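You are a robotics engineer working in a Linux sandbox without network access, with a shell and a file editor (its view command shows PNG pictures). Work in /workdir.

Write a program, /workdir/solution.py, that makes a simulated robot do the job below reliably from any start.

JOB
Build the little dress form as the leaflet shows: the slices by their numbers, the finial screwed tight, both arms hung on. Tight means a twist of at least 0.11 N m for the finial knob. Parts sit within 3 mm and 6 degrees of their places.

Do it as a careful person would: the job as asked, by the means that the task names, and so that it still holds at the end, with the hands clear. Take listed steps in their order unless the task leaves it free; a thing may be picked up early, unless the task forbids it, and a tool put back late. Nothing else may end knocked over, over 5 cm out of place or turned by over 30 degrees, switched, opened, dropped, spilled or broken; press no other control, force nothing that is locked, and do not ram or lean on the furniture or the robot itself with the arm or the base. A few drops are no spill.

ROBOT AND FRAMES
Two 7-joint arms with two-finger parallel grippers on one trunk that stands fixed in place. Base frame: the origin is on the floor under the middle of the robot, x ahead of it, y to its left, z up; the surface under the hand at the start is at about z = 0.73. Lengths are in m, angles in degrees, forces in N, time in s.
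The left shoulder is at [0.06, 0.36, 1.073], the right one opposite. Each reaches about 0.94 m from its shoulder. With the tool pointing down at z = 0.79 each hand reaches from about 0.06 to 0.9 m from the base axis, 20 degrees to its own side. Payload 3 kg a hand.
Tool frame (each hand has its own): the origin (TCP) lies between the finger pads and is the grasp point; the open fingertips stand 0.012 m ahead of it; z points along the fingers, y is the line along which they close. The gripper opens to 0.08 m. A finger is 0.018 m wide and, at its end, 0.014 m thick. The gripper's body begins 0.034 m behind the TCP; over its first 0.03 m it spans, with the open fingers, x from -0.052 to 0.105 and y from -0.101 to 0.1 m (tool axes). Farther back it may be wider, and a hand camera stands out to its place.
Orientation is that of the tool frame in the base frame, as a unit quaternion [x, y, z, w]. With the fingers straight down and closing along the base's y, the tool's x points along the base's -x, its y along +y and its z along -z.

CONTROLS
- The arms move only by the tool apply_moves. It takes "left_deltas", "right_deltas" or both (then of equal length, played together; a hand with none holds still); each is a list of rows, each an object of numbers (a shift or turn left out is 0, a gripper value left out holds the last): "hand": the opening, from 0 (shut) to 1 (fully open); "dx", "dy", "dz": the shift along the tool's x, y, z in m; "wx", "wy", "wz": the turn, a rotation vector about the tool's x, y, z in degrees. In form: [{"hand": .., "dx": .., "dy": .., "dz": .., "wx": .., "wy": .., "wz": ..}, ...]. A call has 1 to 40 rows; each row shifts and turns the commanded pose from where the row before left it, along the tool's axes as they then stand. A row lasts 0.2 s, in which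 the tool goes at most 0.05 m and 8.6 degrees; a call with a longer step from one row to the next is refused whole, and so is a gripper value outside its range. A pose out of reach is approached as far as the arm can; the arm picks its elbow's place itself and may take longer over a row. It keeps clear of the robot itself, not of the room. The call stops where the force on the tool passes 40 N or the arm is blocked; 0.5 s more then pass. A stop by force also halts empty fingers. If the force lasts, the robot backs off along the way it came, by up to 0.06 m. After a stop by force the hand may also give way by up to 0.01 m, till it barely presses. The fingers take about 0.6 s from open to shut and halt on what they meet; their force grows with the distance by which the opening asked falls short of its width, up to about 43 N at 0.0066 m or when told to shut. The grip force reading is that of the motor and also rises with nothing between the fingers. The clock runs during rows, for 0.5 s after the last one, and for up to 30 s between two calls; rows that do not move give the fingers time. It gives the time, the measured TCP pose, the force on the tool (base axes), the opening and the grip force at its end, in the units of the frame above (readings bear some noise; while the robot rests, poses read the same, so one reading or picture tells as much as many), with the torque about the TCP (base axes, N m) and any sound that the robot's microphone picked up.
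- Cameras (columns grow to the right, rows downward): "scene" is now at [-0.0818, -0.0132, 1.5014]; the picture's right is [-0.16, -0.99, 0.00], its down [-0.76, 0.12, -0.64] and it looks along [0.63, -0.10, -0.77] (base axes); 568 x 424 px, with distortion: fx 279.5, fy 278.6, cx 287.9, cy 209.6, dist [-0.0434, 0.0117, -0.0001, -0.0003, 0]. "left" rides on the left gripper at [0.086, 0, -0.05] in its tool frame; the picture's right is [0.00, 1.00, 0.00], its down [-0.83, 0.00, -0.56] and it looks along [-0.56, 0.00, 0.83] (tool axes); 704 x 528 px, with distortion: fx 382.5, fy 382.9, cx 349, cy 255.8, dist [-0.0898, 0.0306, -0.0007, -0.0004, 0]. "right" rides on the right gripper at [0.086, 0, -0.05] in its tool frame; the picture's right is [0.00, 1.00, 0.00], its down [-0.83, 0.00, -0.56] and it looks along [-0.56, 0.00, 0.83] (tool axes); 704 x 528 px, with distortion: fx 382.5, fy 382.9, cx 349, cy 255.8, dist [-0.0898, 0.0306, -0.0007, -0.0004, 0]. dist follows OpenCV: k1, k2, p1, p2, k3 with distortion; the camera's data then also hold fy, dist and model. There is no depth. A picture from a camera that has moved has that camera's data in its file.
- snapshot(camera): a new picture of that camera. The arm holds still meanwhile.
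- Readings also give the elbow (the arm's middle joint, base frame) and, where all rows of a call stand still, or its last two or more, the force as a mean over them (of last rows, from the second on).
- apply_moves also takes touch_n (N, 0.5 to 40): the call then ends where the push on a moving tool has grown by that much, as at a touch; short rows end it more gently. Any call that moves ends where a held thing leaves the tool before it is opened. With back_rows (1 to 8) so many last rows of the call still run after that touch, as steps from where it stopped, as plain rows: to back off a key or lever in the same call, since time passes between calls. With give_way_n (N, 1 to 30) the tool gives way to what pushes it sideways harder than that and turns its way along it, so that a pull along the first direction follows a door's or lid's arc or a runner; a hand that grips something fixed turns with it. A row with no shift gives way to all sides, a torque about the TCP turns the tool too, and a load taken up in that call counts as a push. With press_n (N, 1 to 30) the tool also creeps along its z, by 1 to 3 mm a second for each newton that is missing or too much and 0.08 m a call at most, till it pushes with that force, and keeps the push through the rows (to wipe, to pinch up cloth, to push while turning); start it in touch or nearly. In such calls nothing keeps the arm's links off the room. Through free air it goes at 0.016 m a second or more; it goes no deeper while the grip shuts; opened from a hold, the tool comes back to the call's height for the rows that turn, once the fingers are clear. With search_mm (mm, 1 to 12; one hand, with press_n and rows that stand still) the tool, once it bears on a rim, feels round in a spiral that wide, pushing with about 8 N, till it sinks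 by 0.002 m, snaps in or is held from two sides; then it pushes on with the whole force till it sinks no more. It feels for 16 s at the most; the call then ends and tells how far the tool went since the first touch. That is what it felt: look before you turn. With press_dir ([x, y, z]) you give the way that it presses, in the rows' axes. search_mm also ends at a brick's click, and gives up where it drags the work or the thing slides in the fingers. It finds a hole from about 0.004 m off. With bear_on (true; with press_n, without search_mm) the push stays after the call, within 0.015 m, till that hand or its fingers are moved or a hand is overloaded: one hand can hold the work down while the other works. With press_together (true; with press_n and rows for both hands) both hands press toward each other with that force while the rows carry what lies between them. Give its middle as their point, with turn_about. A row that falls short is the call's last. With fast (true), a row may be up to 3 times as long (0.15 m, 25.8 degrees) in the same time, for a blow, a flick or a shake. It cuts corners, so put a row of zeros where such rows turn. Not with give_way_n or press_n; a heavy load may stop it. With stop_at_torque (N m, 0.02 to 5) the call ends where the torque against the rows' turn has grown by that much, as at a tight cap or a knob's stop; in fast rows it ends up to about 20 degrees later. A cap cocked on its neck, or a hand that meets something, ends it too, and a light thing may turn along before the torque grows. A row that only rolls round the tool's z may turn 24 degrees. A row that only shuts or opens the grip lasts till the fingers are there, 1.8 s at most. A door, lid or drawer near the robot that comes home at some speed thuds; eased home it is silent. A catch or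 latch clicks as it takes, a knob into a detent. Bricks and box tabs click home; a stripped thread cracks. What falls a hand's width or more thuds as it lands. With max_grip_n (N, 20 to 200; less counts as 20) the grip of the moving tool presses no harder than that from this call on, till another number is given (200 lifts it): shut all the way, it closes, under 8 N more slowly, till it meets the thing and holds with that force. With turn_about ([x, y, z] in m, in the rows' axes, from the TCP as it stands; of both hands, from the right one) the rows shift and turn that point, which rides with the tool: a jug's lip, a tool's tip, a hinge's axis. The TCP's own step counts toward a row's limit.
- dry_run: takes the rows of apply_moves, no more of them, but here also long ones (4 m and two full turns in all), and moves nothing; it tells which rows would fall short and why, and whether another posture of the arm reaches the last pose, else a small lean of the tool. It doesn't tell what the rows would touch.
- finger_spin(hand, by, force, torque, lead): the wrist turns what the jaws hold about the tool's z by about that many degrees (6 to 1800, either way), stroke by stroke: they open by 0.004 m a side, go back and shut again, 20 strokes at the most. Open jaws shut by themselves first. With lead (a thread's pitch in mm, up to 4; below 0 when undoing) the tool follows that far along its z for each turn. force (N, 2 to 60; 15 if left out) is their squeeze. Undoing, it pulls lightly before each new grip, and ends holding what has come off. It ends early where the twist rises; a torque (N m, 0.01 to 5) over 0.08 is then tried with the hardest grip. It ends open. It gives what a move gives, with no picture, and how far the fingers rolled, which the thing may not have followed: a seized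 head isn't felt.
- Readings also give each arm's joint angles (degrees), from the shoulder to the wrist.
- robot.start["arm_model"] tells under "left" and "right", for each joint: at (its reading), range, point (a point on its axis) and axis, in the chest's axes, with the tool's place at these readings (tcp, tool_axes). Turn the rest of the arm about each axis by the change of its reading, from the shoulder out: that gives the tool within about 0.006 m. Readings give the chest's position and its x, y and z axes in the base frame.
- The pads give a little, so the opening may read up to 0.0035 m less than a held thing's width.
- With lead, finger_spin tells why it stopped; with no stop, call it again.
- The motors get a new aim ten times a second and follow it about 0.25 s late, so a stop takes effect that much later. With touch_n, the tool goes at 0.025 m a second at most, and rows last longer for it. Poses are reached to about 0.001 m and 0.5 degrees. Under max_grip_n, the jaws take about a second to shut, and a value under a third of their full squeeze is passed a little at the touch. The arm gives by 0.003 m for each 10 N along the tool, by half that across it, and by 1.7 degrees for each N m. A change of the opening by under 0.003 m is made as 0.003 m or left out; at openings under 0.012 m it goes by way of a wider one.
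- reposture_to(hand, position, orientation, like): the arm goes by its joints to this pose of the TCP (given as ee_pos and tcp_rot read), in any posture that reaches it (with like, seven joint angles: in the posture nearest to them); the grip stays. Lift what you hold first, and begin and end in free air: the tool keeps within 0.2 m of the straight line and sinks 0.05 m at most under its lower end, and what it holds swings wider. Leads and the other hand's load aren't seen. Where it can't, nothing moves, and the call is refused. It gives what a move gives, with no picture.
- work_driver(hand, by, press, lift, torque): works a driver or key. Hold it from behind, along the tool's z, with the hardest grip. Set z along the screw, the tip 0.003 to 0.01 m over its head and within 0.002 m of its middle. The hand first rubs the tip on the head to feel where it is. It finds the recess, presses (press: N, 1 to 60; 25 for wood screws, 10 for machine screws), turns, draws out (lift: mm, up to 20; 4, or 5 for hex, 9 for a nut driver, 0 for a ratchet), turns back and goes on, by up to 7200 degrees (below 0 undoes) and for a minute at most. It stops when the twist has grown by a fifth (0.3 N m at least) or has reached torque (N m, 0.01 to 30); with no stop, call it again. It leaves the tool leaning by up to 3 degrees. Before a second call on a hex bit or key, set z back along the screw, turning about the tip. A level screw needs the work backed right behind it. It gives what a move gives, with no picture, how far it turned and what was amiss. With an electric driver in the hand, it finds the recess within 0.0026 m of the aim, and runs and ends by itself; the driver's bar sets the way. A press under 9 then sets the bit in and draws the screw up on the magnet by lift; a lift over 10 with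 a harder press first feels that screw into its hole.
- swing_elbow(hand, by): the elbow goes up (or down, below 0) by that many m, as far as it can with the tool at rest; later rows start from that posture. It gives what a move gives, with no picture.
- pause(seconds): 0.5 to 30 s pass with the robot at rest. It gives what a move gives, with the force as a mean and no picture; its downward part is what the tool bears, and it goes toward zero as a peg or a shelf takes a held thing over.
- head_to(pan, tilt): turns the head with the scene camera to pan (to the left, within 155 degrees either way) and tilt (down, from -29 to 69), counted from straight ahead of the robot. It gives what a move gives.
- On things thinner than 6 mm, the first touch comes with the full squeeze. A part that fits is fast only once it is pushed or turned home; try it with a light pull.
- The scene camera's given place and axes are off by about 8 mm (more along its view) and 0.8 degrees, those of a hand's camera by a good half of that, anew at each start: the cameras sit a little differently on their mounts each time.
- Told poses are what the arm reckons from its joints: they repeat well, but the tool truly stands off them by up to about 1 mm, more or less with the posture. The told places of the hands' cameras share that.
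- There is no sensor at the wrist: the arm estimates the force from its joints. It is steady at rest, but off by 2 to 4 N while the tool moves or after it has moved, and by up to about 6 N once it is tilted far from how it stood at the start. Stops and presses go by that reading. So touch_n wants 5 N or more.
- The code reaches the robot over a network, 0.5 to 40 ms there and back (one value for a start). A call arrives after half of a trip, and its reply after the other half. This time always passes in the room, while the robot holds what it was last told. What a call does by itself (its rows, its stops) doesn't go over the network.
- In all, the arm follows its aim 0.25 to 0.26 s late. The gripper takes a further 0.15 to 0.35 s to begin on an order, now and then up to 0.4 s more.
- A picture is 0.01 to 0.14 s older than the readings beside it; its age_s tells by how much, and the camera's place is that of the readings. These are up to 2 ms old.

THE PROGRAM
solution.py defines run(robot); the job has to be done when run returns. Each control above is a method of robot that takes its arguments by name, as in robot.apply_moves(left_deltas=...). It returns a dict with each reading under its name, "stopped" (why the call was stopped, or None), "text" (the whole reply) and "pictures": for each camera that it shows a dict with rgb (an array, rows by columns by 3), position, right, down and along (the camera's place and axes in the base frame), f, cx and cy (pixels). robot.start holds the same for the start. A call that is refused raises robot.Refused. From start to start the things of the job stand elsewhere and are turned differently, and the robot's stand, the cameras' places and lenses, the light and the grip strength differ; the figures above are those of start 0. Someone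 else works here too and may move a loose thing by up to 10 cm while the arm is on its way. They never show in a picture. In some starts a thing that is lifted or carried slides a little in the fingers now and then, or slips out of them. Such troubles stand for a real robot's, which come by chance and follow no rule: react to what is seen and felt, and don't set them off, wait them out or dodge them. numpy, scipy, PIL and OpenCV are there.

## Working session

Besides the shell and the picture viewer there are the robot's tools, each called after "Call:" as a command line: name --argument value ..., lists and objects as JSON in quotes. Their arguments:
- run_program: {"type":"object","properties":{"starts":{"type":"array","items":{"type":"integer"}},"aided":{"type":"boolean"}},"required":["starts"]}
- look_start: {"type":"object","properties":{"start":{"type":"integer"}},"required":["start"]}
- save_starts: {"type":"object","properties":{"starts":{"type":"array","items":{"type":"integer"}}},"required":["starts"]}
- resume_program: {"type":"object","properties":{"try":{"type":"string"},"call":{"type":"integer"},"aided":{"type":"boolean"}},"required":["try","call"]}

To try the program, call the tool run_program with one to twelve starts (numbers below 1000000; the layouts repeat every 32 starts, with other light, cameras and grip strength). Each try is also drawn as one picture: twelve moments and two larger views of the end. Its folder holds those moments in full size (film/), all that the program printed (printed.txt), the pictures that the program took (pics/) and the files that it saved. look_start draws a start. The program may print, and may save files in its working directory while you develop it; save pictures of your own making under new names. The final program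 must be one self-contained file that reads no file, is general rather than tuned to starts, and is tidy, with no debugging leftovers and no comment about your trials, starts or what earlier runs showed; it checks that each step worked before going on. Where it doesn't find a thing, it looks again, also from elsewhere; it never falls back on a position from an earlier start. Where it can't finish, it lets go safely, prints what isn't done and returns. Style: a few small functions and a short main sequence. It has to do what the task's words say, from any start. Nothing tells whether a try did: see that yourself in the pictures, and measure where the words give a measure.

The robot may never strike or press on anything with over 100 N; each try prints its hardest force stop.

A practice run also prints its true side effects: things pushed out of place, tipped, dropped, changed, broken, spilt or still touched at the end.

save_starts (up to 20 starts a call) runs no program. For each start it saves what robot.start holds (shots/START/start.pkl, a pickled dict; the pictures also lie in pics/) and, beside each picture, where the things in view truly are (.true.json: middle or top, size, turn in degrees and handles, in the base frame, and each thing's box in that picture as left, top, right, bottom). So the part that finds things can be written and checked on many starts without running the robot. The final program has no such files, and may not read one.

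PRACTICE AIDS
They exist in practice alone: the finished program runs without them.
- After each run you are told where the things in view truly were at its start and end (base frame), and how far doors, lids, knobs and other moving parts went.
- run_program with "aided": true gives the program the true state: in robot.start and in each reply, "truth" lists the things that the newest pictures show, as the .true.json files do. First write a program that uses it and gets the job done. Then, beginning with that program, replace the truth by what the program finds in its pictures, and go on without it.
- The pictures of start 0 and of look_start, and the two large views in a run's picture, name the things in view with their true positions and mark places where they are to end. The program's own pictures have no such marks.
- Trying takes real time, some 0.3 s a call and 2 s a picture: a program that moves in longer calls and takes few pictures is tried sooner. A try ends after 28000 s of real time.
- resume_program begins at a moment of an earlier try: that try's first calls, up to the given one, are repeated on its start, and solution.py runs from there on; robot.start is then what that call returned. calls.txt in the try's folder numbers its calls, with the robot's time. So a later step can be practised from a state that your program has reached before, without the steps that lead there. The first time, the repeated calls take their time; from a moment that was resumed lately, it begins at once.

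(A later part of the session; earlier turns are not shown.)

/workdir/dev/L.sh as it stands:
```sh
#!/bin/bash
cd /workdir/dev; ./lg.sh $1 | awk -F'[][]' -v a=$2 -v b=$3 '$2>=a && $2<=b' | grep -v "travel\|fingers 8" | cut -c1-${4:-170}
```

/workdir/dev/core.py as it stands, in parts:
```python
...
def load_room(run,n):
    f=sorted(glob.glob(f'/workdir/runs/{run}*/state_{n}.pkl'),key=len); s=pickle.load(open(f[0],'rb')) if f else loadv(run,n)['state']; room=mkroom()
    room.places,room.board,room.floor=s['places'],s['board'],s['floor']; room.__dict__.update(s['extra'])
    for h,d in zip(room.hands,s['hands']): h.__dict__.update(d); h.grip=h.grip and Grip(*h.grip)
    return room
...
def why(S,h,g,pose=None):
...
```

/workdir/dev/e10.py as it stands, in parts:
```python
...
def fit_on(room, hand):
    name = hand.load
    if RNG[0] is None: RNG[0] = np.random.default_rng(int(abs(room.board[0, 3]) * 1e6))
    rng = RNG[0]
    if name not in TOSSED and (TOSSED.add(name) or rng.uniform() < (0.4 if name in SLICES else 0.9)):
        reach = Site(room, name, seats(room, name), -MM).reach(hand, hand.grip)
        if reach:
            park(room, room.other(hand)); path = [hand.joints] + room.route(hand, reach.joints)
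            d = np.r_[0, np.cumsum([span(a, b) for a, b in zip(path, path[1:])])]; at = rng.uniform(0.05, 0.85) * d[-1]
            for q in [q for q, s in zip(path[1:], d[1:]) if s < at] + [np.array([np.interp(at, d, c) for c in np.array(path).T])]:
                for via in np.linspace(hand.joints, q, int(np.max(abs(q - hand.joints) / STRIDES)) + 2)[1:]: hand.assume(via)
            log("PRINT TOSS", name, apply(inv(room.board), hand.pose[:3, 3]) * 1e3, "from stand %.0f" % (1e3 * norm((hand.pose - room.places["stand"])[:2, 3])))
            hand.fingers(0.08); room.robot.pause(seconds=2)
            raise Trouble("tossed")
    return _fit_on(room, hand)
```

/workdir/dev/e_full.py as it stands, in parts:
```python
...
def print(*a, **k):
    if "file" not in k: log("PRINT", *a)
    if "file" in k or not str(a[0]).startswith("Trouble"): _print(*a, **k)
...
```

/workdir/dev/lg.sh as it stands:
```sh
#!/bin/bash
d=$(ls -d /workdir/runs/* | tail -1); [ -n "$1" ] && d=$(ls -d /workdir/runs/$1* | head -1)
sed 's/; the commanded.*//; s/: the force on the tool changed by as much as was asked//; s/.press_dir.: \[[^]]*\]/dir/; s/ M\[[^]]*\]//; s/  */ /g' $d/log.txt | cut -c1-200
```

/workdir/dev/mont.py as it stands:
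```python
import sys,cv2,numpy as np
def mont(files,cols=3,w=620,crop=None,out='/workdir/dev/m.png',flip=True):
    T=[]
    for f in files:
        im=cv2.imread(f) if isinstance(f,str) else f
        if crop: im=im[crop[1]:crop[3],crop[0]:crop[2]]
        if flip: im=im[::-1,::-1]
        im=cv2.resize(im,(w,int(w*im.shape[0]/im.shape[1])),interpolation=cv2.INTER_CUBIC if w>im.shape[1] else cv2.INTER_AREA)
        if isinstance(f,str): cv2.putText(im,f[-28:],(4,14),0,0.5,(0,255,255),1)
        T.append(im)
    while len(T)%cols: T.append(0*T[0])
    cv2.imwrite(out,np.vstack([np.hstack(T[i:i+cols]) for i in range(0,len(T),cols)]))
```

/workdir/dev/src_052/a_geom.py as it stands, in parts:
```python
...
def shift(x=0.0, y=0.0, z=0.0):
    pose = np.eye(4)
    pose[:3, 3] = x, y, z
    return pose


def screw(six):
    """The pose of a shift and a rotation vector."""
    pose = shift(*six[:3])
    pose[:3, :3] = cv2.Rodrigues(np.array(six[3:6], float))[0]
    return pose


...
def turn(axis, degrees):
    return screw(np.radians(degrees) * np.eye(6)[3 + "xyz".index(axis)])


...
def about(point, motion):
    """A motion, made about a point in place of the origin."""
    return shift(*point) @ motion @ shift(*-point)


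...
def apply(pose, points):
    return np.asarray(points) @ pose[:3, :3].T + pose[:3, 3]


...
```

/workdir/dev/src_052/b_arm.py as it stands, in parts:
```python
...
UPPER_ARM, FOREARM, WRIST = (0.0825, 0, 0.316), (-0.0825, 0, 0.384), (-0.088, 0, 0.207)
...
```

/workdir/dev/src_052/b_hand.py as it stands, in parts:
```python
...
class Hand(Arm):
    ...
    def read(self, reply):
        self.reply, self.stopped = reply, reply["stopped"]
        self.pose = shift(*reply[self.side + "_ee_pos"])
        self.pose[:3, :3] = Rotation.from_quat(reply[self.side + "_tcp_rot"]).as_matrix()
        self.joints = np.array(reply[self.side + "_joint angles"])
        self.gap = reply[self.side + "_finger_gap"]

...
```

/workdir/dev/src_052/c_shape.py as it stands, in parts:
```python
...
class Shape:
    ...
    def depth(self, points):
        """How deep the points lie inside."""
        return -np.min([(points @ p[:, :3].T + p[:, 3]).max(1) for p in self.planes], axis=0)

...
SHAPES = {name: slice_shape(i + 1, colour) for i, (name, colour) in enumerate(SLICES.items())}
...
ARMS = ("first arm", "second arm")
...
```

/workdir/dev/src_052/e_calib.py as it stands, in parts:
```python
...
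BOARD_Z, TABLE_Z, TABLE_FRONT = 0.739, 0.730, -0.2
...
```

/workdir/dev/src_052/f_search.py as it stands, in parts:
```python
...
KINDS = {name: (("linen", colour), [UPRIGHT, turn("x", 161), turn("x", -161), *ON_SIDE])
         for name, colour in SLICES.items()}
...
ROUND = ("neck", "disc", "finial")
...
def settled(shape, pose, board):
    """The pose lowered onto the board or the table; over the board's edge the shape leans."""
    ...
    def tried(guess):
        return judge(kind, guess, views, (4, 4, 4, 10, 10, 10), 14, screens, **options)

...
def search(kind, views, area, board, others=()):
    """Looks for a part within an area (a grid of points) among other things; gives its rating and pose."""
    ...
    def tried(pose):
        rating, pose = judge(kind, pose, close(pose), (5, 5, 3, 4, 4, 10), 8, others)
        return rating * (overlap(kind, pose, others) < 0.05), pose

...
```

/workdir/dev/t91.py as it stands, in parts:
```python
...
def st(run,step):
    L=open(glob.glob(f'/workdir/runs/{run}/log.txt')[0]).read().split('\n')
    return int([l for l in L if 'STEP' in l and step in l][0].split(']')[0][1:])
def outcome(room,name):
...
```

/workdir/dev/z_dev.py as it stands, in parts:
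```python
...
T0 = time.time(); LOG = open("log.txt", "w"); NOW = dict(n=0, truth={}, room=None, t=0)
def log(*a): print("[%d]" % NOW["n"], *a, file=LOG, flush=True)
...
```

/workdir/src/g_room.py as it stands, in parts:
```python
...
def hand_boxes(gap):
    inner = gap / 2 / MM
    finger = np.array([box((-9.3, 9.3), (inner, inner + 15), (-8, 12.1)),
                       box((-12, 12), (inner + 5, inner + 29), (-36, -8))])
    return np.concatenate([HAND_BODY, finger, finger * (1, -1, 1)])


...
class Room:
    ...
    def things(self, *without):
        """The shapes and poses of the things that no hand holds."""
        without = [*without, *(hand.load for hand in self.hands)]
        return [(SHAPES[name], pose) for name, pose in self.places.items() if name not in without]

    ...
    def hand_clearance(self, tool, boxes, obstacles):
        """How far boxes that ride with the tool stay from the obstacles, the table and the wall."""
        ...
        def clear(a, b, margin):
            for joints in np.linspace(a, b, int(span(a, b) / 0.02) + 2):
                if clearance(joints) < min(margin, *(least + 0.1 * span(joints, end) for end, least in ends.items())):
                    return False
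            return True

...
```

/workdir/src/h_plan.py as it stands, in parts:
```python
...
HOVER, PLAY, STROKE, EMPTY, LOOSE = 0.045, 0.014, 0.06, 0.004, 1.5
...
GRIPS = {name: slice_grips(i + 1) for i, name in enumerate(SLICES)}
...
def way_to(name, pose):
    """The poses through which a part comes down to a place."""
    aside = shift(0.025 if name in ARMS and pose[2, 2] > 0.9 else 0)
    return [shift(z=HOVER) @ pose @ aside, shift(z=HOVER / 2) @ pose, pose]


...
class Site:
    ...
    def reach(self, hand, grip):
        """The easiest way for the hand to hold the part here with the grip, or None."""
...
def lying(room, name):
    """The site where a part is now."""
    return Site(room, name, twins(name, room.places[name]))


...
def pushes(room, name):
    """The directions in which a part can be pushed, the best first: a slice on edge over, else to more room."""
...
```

View /workdir/dev/m.png

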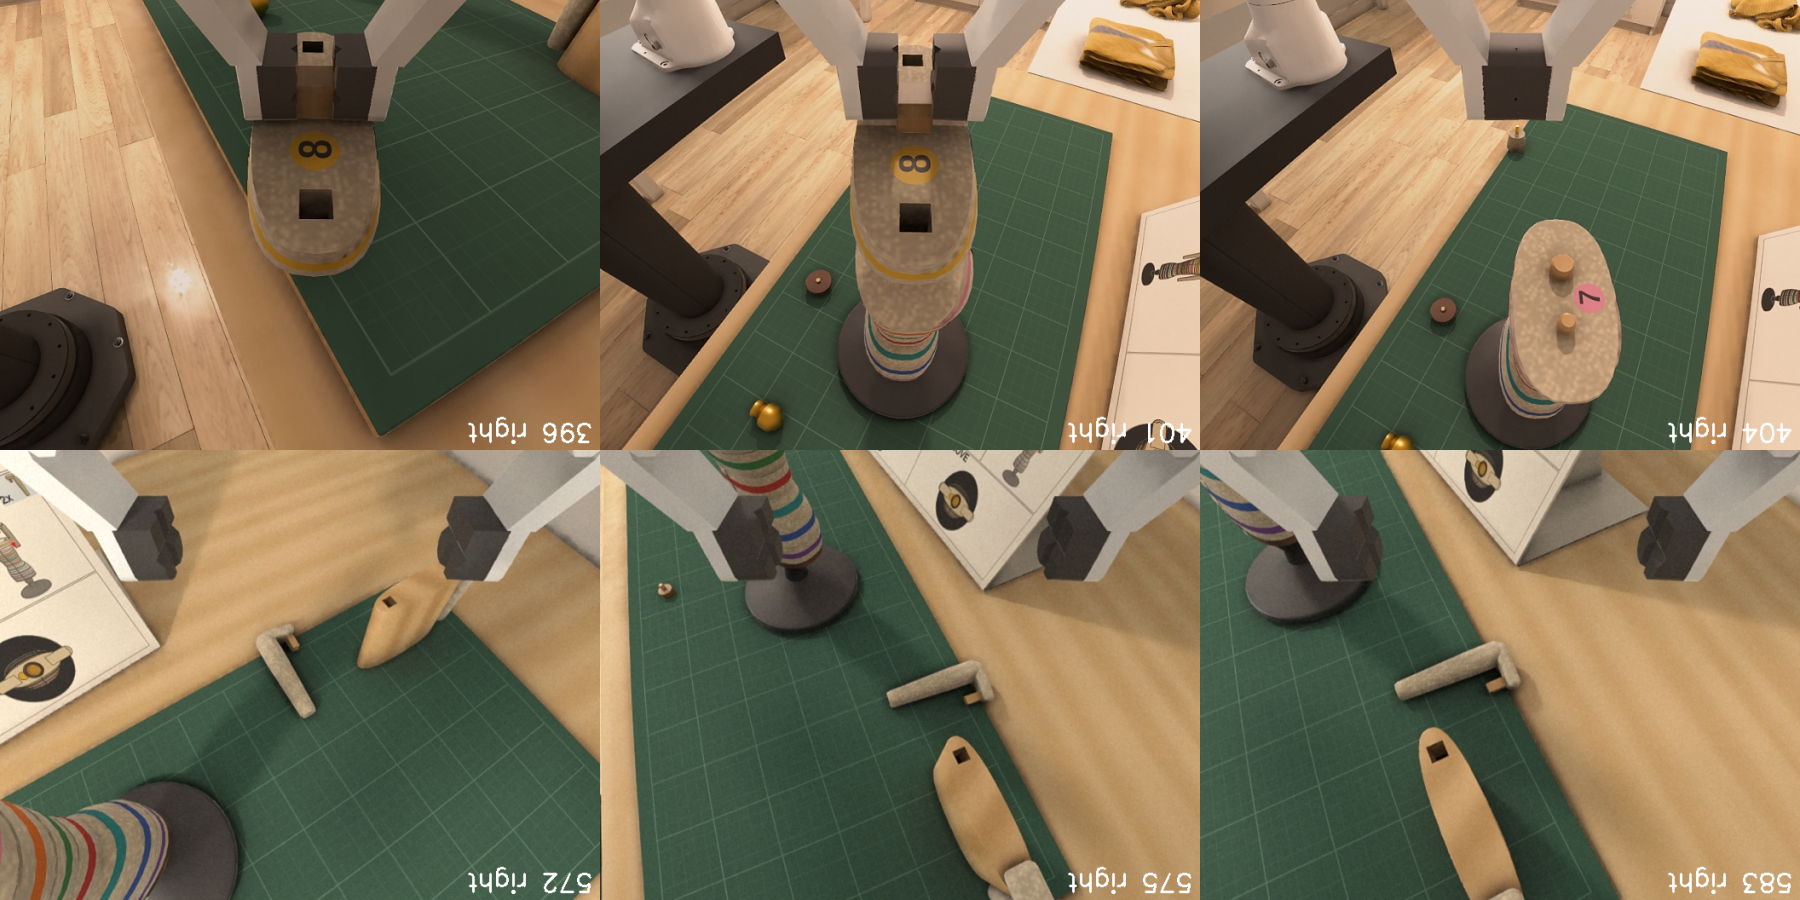

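```bash
cd /workdir/dev; cat > t97.py <<'E'
import glob,re,numpy as np
np.set_printoptions(suppress=True,precision=1,linewidth=200)
seen=set()
for f in sorted(glob.glob('/workdir/runs/0[3-9]*/log.txt')):
    L=open(f).read().split('\n'); name=None; run=f.split('/')[-2]; last=None
    for i,l in enumerate(L):
        m=re.search(r'TAKE (.*?) (left|right) (w\d+)',l)
        if m: name=m.group(1)+' '+m.group(3); last=np.zeros(6)
        m=re.search(r'   hold \[(.*)\]',l)
        if m and last is not None:
            h=np.array(m.group(1).split(),float); d=h-last; last=h
            if np.linalg.norm(d[:3])>2.5 and 'finial' not in name and 'neck' not in name and 'stand' not in name:
                nxt=next((x for x in L[i+1:] if 'SEATED' in x or 'left the tool' in x or 'PUT' in x or 'Trouble' in x),'')
                print(run,l.split()[0],name,d,'->',nxt[:70])
        if 'left the tool' in l and 'apply_moves' in l: print('     ',run,name,l[:90])
E
python3 t97.py; ./L.sh 053_start124 317 332 170 | grep -v "judge"
```

```text
030_start1 [119] belly w52 [-2.7  1.   5.   2.   2.   1.8] -> [134] SEATED belly True
030_start1 [271] shoulder w12 [ 0.1  0.3  4.9  0.4  0.1 -0. ] -> [283] SEATED shoulder True
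037_start0 [309] waist w44 [ 2.8 -0.1 -0.8  0.2 -1.5  0.1] -> [327] SEATED waist True
037_start2 [525] second arm w22 [-7.7 -0.6 -0.2 -1.   7.2 -0.9] -> [535] SEATED second arm False
037_start2 [559] second arm w22 [-14.7  -0.1  -5.2  -3.7  17.6  -9.1] -> [580] SEATED second arm False
037_start2 [567] second arm w22 [ 2.9  3.3 -0.2  3.5 -6.3 -3.7] -> [580] SEATED second arm False
037_start2 [670] second arm w19 [ 1.9 -2.  -3.1  0.4 -2.8 -0.9] -> [676] PRINT Trouble: the shoulder is not seen on the form
037_start6 [495] first arm w22 [-4.7  0.8 -1.5  1.4  7.7 -1.1] -> [508] SEATED first arm False
037_start6 [498] first arm w22 [ 0.5  1.1 -3.8  0.2  5.7 -2.9] -> [508] SEATED first arm False
041_start16 [558] shoulder w12 [-3.9  0.1  2.8  0.2  2.1 -0.3] -> [599] SEATED shoulder True
041_start16 [1030] first arm w27 [-0.7  4.7  0.1  0.1  0.5 -0.1] -> [1086] SEATED first arm True
041_start16 [1057] first arm w27 [ 2.3 -2.7 -0.5  1.2 -1.1  2.1] -> [1086] SEATED first arm True
041_start17 [630] belly w52 [ 2.6  0.1 -0.4  0.5 -1.6  0.4] -> [651] SEATED belly True
041_start17 [900] shoulder w12 [-0.1 -0.1  3.7 -0.1 -0.1 -0.1] -> [915] SEATED shoulder True
041_start18 [750] first arm w19 [-4.2 -0.2  0.7  0.7  1.1 -0. ] -> [790] PRINT Trouble: it found no way there; nothing moved
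041_start18 [766] first arm w19 [ 4.9 -1.6 -1.1 -2.  -3.7 -0.9] -> [790] PRINT Trouble: it found no way there; nothing moved
041_start18 [802] first arm w19 [ 3.  -0.1  2.7 -0.2 -3.5 -0.5] -> [879] SEATED first arm True
041_start18 [946] second arm w27 [-1.1 -5.1 -0.1  0.1 -0.7 -0.1] -> [946] PUT [ 0.53 -0.18  0.75] right w27 tilt -0 cost 2.51
044_start28 [1175] second arm w22 [-1.9  1.2  1.4  0.7  1.9 -0.7] -> [1179] PRINT Trouble: the shoulder is not seen on the form
      044_start29 stand w55 [93]    apply_moves stopped in row 5 (right hand): the held thing left the tool; the comma
046_start43 [125] hip w57 [ 2.1  1.1 -1.3  3.7  1.2  4.7] -> [131] PRINT Trouble: the hip clings to a finger
      046_start45 stand w55 [64]    apply_moves stopped in row 5 (right hand): the held thing left the tool; the comma
049_start33 [145] belly w52 [-1.1  1.5  1.9  4.7  0.5  2.8] -> [157] SEATED belly True
049_start47 [582] second arm w22 [-5.8 -0.5  0.1 -2.5 10.5 -2.3] -> [602] SEATED second arm True
052_start114 [372] shoulder w12 [ 0.1 -0.4  5.  -0.9  0.4 -1.2] -> [390] SEATED shoulder True
052_start114 [520] disc w29 [ 3.5  0.4 -0.2 -3.8  0.6 -6.8] -> [536] SEATED disc True
      052_start121 shoulder w12 [389]    apply_moves stopped in row 5 (left hand): the held thing left the tool; the comma
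052_start121 [686] first arm w19 [-5.9 -1.   1.1 -7.   3.   1.3] -> [692] PRINT Trouble: the fingers met something
052_start121 [766] first arm w19 [ 1.6  2.  -2.1  0.1  0.7 -1.2] -> [792] SEATED first arm True
      053_start124 bust w38 [327]    apply_moves stopped in row 5 (left hand): the held thing left the tool; the comma
053_start124 [401] shoulder w12 [ 0.2  0.   4.9  0.4  0.1 -0.4] -> [402]    apply_moves heard: thud | stopped in row 4 (right hand): the 
      053_start124 shoulder w12 [402]    apply_moves heard: thud | stopped in row 4 (right hand): the held thing left the 
053_start131 [136] hip w57 [-0.2 -0.4  3.4 -0.7 -0.6  0.2] -> [148] SEATED hip True
053_start132 [335] bust w58 [ 0.6  2.2  2.6  6.5  0.7 -1.5] -> [353] SEATED bust True
[317] refit rib 0.67 s 1.000 [-0.17 0.01 0.2 -0.13 0.52 0.74] T [-0.8 -0. -1.1] yaw 0.4 tilt 0.5/0
[317] SEATED rib True
[317] MARK done real 1048
[317] STEP ['mounting the bust'] t 471
[317] TAKE bust left w38 tilt 1 cost 0.03
[323] fingers 52 {} F[ 0.7 -1.7 0.6] gap 52.0/0
[324] move l {} err [-0.03 -0.15 0.27 -0.08 -0.26 0.11] F[ 0.9 -1.2 0.7] gap 52.0/0
[325] move l {'touch_n': 8} err [ 0.17 -0.35 0.47 -0.08 -0.26 0.11] F[ 1.5 -0.1 2.2] gap 52.0/0
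[326] fingers 0 {'max_grip_n': 30} F[ 1.4 -0.4 2.3] gap 33.2/28
[327] apply_moves stopped in row 5 (left hand): the held thing left the tool
[327] move l {} err [-0.13 -0.05 -0.13 -0.08 -0.26 0.11] F[ 2.2 -0.9 0.7] gap 26.8/0
[329] hold [-0.09 0.38 0.47 -0.12 0.19 0.1 ]
[329] PRINT Trouble: the bust is not in the fingers
[330] fingers 0 {} F[ 2.4 -0.9 0.8] gap 0.0/0
[331] HUNT bust
```

```bash
cd /workdir/dev; cat > t98.py <<'E'
from core import *
room=load_room('053_start130',706); name='first arm'
for h in room.hands: h.joints=h.rest
S=lying(room,name)
for h in room.hands:
    out=[]; print(h.side,'reaches',[(round(g.width*1e3),round(g.cost,1)) for g in GRIPS[name] if S.reach(h,g)])
    for g in GRIPS[name]:
        for pose in S.poses:
            tool=pose@g.pose
            wrist = norm(tool[:3, 3] - WRIST[2] * tool[:3, 2] - h.shoulder)
            if tool[2, 2] > 0.1 or abs(tool[2, 1]) > 0.45 or wrist > 0.8: continue
            tools=[st@g.pose for st in way_to(name,pose)]
            c=min(room.hand_clearance(t,hand_boxes(g.width+PLAY),S.obstacles) for t in tools)
            out.append((c,g,pose))
    out.sort(key=lambda o:-o[0])
    print(h.side,len(out))
    for c,g,pose in out[:14]: print(round(c*1e3,1),round(g.width*1e3),round(g.cost,1),(g.pose[:3,3]*1e3).round(),why(S,h,g,pose))
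print(pushes(room,name))
E
python3 t98.py
```

```text
left reaches []
left 110
-0.5 17 2.5 [ 27.   8. -77.] z[ 0.67  0.03 -0.74] floor -0.5 {'rack': array([3.4, 3.5, 3.2]), 'first arm': array([31.4, 12.4,  7. ])} IK True arm 31
-1.3 17 2.5 [ 28.   8. -77.] z[ 0.67 -0.11 -0.74] floor -1.3 {'rack': array([15.6,  4.1,  4. ]), 'first arm': array([34.3, 15.2,  6.9]), 'stand': array([19.5, 17.2,  3.8])} IK True arm 24
-2.7 17 2.3 [ 27.   6. -75.] z[ 0.67  0.03 -0.74] floor -2.7 {'rack': array([1.2, 1.3, 1.2]), 'first arm': array([29.2, 10.7,  6.7])} IK True arm 28
-3.5 17 2.3 [ 28.   6. -75.] z[ 0.67 -0.11 -0.74] floor -3.5 {'rack': array([12.6,  2.1,  2.1]), 'first arm': array([32.3, 13.6,  6.7]), 'stand': array([19.5, 17.2,  2.6])} IK True arm 22
-5.3 17 2.2 [ 26.   3. -73.] z[ 0.67  0.03 -0.74] floor -5.3 {'rack': array([-1. , -1.1, -0.9]), 'first arm': array([26.5,  8.9,  6.6])} IK True arm 26
-5.4 20 2.0 [ 29.   7. -28.] z[ 0.37 -0.27 -0.89] floor -5.1 {'rack': array([ 7.1, -2. , -2. ]), 'first arm': array([31.3, 17.6,  5.8]), 'hem': array([18.7,  8.9,  7.8]), 'hip': array([13.3,  8. , 16.9])} IK True arm -20
-5.4 20 2.2 [ 31.   9. -29.] z[ 0.37 -0.27 -0.89] floor -2.5 {'rack': array([10.1, -2. , -2. ]), 'first arm': array([33.9, 19. ,  6.8]), 'hem': array([18.7,  8.9,  6.4]), 'hip': array([13.3,  7.2, 14. ])} IK True arm -21
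-5.4 20 2.5 [ 30.   7. -32.] z[ 0.66 -0.24 -0.71] floor -4.9 {'rack': array([-1.2, -2. , -2. ]), 'first arm': array([31.5, 17.6,  6.9]), 'stand': array([11.7,  5. ,  4.6]), 'hem': array([5.9, 3.1, 6.8]), 'hip': array([ 4.7,  5.8, 16.1])} IK True arm -3
-5.4 20 2.0 [ 29.   7. -28.] z[ 0.37 -0.27 -0.89] floor -5.1 {'rack': array([ 7.1, -2. , -2. ]), 'first arm': array([26.6,  8.4,  6.6]), 'hem': array([18.7,  8.9,  7.8]), 'hip': array([13.3,  8. , 16.9])} IK True arm -20
-5.4 20 2.2 [ 31.   9. -29.] z[ 0.37 -0.27 -0.89] floor -2.5 {'rack': array([10.1, -2. , -2. ]), 'first arm': array([29.5, 10.8,  6.8]), 'hem': array([18.7,  8.9,  6.4]), 'hip': array([13.3,  7.2, 14. ])} IK True arm -21
-5.4 19 2.2 [ 31.   9. -49.] z[ 0.37 -0.27 -0.89] floor -3.1 {'rack': array([15.4, -2. , -2. ]), 'first arm': array([34.2, 19.2,  6.7]), 'stand': array([17.3,  8.2, -0.3]), 'hem': array([ 9.5,  0.9, -1.5]), 'hip': array([ 4.9, -1.4,  7.3]), 'belly': array([ 5. ,  8.4, 26.2])} IK True arm -10
-5.4 19 2.2 [ 31.   9. -49.] z[ 0.37 -0.27 -0.89] floor -3.1 {'rack': array([15.4, -2. , -2. ]), 'first arm': array([30. , 11. ,  6.8]), 'stand': array([17.3,  8.2, -0.3]), 'hem': array([ 9.5,  0.9, -1.5]), 'hip': array([ 4.9, -1.4,  7.3]), 'belly': array([ 5. ,  8.4, 26.2])} IK True arm -10
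-5.4 20 2.2 [ 29.  10. -29.] z[ 0.37 -0.11 -0.92] floor 2.9 {'rack': array([-2., -2., -2.]), 'first arm': array([36. , 16.7,  5.4])} IK False arm False
-5.4 20 2.2 [ 27.   3. -28.] z[ 0.67 -0.11 -0.74] floor -4.4 {'rack': array([-2., -2., -2.]), 'first arm': array([29.4, 12. ,  0.9])} IK True arm 6
right reaches []
right 352
-0.2 27 3.0 [ 3.  8. -2.] z[ 0.03 -0.1  -0.99] floor -0.2 {'first arm': array([27.9,  9.8,  4.5])} IK True arm 24
-0.2 27 3.0 [ 3.  8. -2.] z[ 0.03 -0.1  -0.99] floor -0.2 {'first arm': array([28.4, 10.2,  5. ])} IK True arm 3
-0.5 17 2.5 [ 27.   8. -77.] z[ 0.67  0.03 -0.74] floor -0.5 {'rack': array([3.4, 3.5, 3.2]), 'first arm': array([31.4, 12.4,  7. ])} IK True arm 24
-1.0 20 2.2 [ 26.  10. -21.] z[-0.3   0.24 -0.92] floor -1.0 {'first arm': array([29.5, 10.7,  0. ])} IK True arm 39
-1.0 20 2.2 [ 26.  10. -21.] z[-0.3   0.24 -0.92] floor -1.0 {'first arm': array([34.2, 13.7,  2.5])} IK True arm 39
-1.3 17 2.5 [ 28.   8. -77.] z[ 0.67 -0.11 -0.74] floor -1.3 {'rack': array([15.6,  4.1,  4. ]), 'first arm': array([34.3, 15.2,  6.9]), 'stand': array([19.5, 17.2,  3.8])} IK True arm 25
-2.7 17 2.3 [ 27.   6. -75.] z[ 0.67  0.03 -0.74] floor -2.7 {'rack': array([1.2, 1.3, 1.2]), 'first arm': array([29.2, 10.7,  6.7])} IK True arm 22
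-3.0 27 3.3 [ 6.  7. -2.] z[ 0.02 -0.44 -0.9 ] floor -3.0 {'first arm': array([26.3, 10. ,  0. ])} IK True arm -20
-3.2 27 2.8 [ 2.  6. -2.] z[ 0.03 -0.1  -0.99] floor -3.2 {'first arm': array([25.4,  8.5,  3.2])} IK True arm 24
-3.2 27 2.8 [ 2.  6. -2.] z[ 0.03 -0.1  -0.99] floor -3.2 {'first arm': array([25.8,  8.9,  4. ])} IK True arm 3
-3.5 17 2.3 [ 28.   6. -75.] z[ 0.67 -0.11 -0.74] floor -3.5 {'rack': array([12.6,  2.1,  2.1]), 'first arm': array([32.3, 13.6,  6.7]), 'stand': array([19.5, 17.2,  2.6])} IK True arm 23
-3.8 20 2.0 [ 26.   8. -22.] z[-0.3   0.24 -0.92] floor -3.8 {'first arm': array([26.7,  8.7,  0. ])} IK True arm 37
-3.8 20 2.0 [ 26.   8. -22.] z[-0.3   0.24 -0.92] floor -3.8 {'first arm': array([31.8, 11.1,  2.5])} IK True arm 37
-4.7 20 1.8 [ 33.   8. -25.] z[ 0.02 -0.44 -0.9 ] floor -4.7 {'rack': array([36.9, 17. ,  1.1]), 'first arm': array([31. , 19. ,  6.8])} IK True arm -40
[135, 150, 120, 165, 105, 90, 180, 75, 195, 60, 210, 45, 15, 30, 0, 345, 240, 330, 315, 255, 300, 285]
```

```bash
cd /workdir/dev; cat > t99.py <<'E'
import glob,re,numpy as np,collections
C=collections.defaultdict(collections.Counter)
for f in sorted(glob.glob('/workdir/runs/0[3-9]*/log.txt')):
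    T=open(f).read(); L=T.split('\n'); name=None; run=f.split('/')[-2]; last=None
    if 'tossed' in T or 'STEP' not in T: continue
    ev=[]
    for i,l in enumerate(L):
        m=re.search(r'TAKE (.*?) (left|right) w(\d+)',l)
        if m:
            n,w=m.group(1),int(m.group(3)); last=np.zeros(6)
            name='arm' if 'arm' in n else n+str(w) if n=='shoulder' else n if n in('stand','neck','disc','finial') else 'pegs' if w in(38,11) else 'body'
        if 'fingers 0 {\'max' in l and ': 20}' not in l and name: ev.append((name,'n'))
        m=re.search(r'   hold \[(.*)\]',l)
        if m and last is not None:
            h=np.array(m.group(1).split(),float); d=h-last; last=h
            if abs(d[2])>2.5: ev.append((name,'slide'))
        if 'left the tool' in l and 'ASSUME' not in l: ev.append((name,'drop'))
    if any(e[1]=='drop' for e in ev) or True:
        for n,k in ev: C[n][k]+=1
for n,c in C.items(): print(n,dict(c))
E
python3 t99.py
cat > t100.py <<'E'
from core import *
from t91 import st,outcome
name=sys.argv[1]; rng=np.random.default_rng(int(sys.argv[2])); T0=time.time(); res=Counter()
runs=[os.path.basename(d) for d in sorted(glob.glob('/workdir/runs/05[23]_*'))]
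while time.time()-T0<float(sys.argv[3]):
    run=rng.choice(runs)
    try: room=load_room(run,st(run,'mounting the '+name))
    except IndexError: continue
    for h in room.hands: h.joints=h.rest
    a,b=room.places[name][:3,3],room.places['stand'][:3,3]; sh=SHAPES[name]
    p=a+(b-a)*rng.uniform(0,1.1)+rng.normal(0,.09 if name=='finial' else .05,3); p[2]=.75
    rests=KINDS[name][1][:2] if name in ARMS+ROUND else KINDS[name][1]
    k=rng.integers(len(rests)); P=settled(sh,shift(*p)@turn('z',rng.uniform(0,360))@rests[k]@shift(*-sh.middle),room.board)
    P=about(apply(P,sh.middle),screw(rng.normal(0,(.0005,.0005,.0007,.025,.025,0))))@P
    pts=apply(P,sh.sparse)
    if apply(inv(room.board),p)[0]<TABLE_FRONT+.01 or any((s.depth(apply(inv(q),pts))>0).any() for s,q in room.things(name)): continue
    l=apply(inv(room.places['leaflet']),p)
    if l[0]>-.1 and abs(l[1])<.22: continue
    room.places[name]=P; room.tried.clear(); t0=time.time(); o=outcome(room,name); res[o]+=1
    if 'X' in o:
        print(run,'rest',k,'board',apply(inv(room.board),p)[:2].round(3),'from stand',(p-b)[:2].round(3),o,'%.0fs'%(time.time()-t0),flush=True)
        pickle.dump((run,name,P),open('X/%s_%s_%d.pkl'%(name[:6].replace(' ',''),sys.argv[2],sum(res.values())),'wb'))
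print(name,res)
E
mkdir -p X; (python3 t100.py "first arm" 1 480 > o1.txt 2>&1 &) ; python3 t100.py "second arm" 2 480 > o2.txt 2>&1; sleep 20; cat o1.txt o2.txt
```

```text
body {'n': 91, 'slide': 3, 'drop': 2}
pegs {'n': 433, 'drop': 4}
shoulder12 {'n': 80, 'slide': 3, 'drop': 7}
neck {'n': 82, 'slide': 7, 'drop': 4}
disc {'n': 72, 'drop': 1}
finial {'n': 98, 'slide': 1, 'drop': 5}
arm {'n': 156, 'slide': 3, 'drop': 6}
stand {'n': 48, 'drop': 2, 'slide': 1}
shoulder49 {'n': 1}
052_start118 rest 0 board [ 0.16 -0.36] from stand [ 0.15 -0.36] X 3s
052_start118 rest 1 board [ 0.1  -0.29] from stand [ 0.08 -0.29] pppppX 10s
053_start152 rest 1 board [0.08 0.09] from stand [0.09 0.02] X 4s
052_start122 rest 1 board [ 0.16 -0.15] from stand [ 0.1  -0.18] X 3s
052_start122 rest 0 board [ 0.15 -0.01] from stand [ 0.09 -0.04] X 2s
052_start117 rest 1 board [ 0.07 -0.31] from stand [ 0.06 -0.3 ] X 4s
053_start131 rest 1 board [ 0.18 -0.07] from stand [ 0.13 -0.1 ] X 4s
052_start114 rest 1 board [0.09 0.  ] from stand [0.08 0.01] X 5s
052_start123 rest 1 board [ 0.19 -0.12] from stand [ 0.11 -0.08] X 3s
first arm Counter({'D': 77, 'S': 28, 'X': 8, 'pS': 2, 'pppppX': 1, 'pD': 1})
052_start118 rest 0 board [ 0.15 -0.45] from stand [ 0.13 -0.45] ppX 9s
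052_start115 rest 0 board [ 0.06 -0.37] from stand [ 0.   -0.37] X 3s
052_start112 rest 0 board [ 0.07 -0.41] from stand [ 0.05 -0.44] X 2s
053_start133 rest 0 board [0.04 0.11] from stand [0.02 0.08] X 5s
052_start122 rest 1 board [ 0.11 -0.27] from stand [ 0.05 -0.3 ] pX 7s
052_start115 rest 1 board [ 0.1  -0.11] from stand [ 0.04 -0.11] pX 7s
053_start129 rest 0 board [ 0.17 -0.03] from stand [ 0.1  -0.02] X 4s
052_start112 rest 0 board [ 0.11 -0.42] from stand [ 0.09 -0.44] X 4s
second arm Counter({'D': 73, 'S': 34, 'X': 5, 'pX': 2, 'ppX': 1})
```

```bash
cd /workdir; wc -l src/*.py; ls dev | head -200 | tr '\n' ' '
```

```text
  100 src/a_geom.py
   86 src/b_arm.py
  101 src/b_hand.py
  130 src/c_shape.py
  139 src/d_view.py
   84 src/e_calib.py
  232 src/f_search.py
  149 src/g_room.py
  310 src/h_plan.py
  165 src/i_look.py
  193 src/j_carry.py
  236 src/k_build.py
   80 src/l_main.py
 2005 total
L.sh X a.txt b.txt cal.pkl calib0.py cam0.py col.pkl core.py e.py e1.py e10.py e11.py e12.py e13.py e2.py e3.py e4.py e5.py e6.py e7.py e8.py e9.py e_full.py e_mech.py e_survey.py e_t.py ed.py fin.py finial_views.pkl g2.py g3.py g4.py geo.pkl geo.py lg.sh lib0.py m.png m2.png mhip.png mk.sh mneck.png mont.py o1.txt o2.txt p1.py p10.py p11.py p12.py p120.pkl p13.py p14.py p15.py p16.py p2.py p20.py p21.py p22.py p23.py p24.py p3.py p30.py p31.py p32.py p33.py p34.py p35.py p4.py p5.py p6.py p7.py p8.py p9.py pp.py pv.py refine.py resume.txt scene_1.pkl scene_11.pkl scene_12.pkl scene_14.pkl scene_16.pkl scene_20.pkl scene_25.pkl scene_28.pkl scene_4.pkl scene_5.pkl scene_8.pkl scene_9.pkl sm.sh sm2.sh src_052 src_bak st.pkl st309.pkl st389.pkl t1.py t10.py t100.py t11.py t12.py t13.py t14.py t15.py t16.py t17.py t18.py t19.py t2.py t20.py t21.py t22.py t23.py t24.py t25.py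 t26.py t27.py t28.py t29.py t3.py t30.py t31.py t32.py t33.py t34.py t35.py t36.py t37.py t38.py t39.py t4.py t40.py t41.py t42.py t43.py t44.py t45.py t46.py t47.py t48.py t49.py t5.py t50.py t51.py t52.py t53.py t54.py t55.py t56.py t57.py t58.py t59.py t6.py t60.py t61.py t62.py t63.py t64.py t7.py t70.py t71.py t72.py t73.py t74.py t75.py t76.py t77.py t78.py t79.py t8.py t80.py t81.py t82.py t83.py t84.py t85.py t86.py t87.py t9.py t90.py t91.py t92.py t93.py t94.py t95.py t96.py t97.py t98.py t99.py tidy1.py truth.py x_common.py z_dev.py 
```

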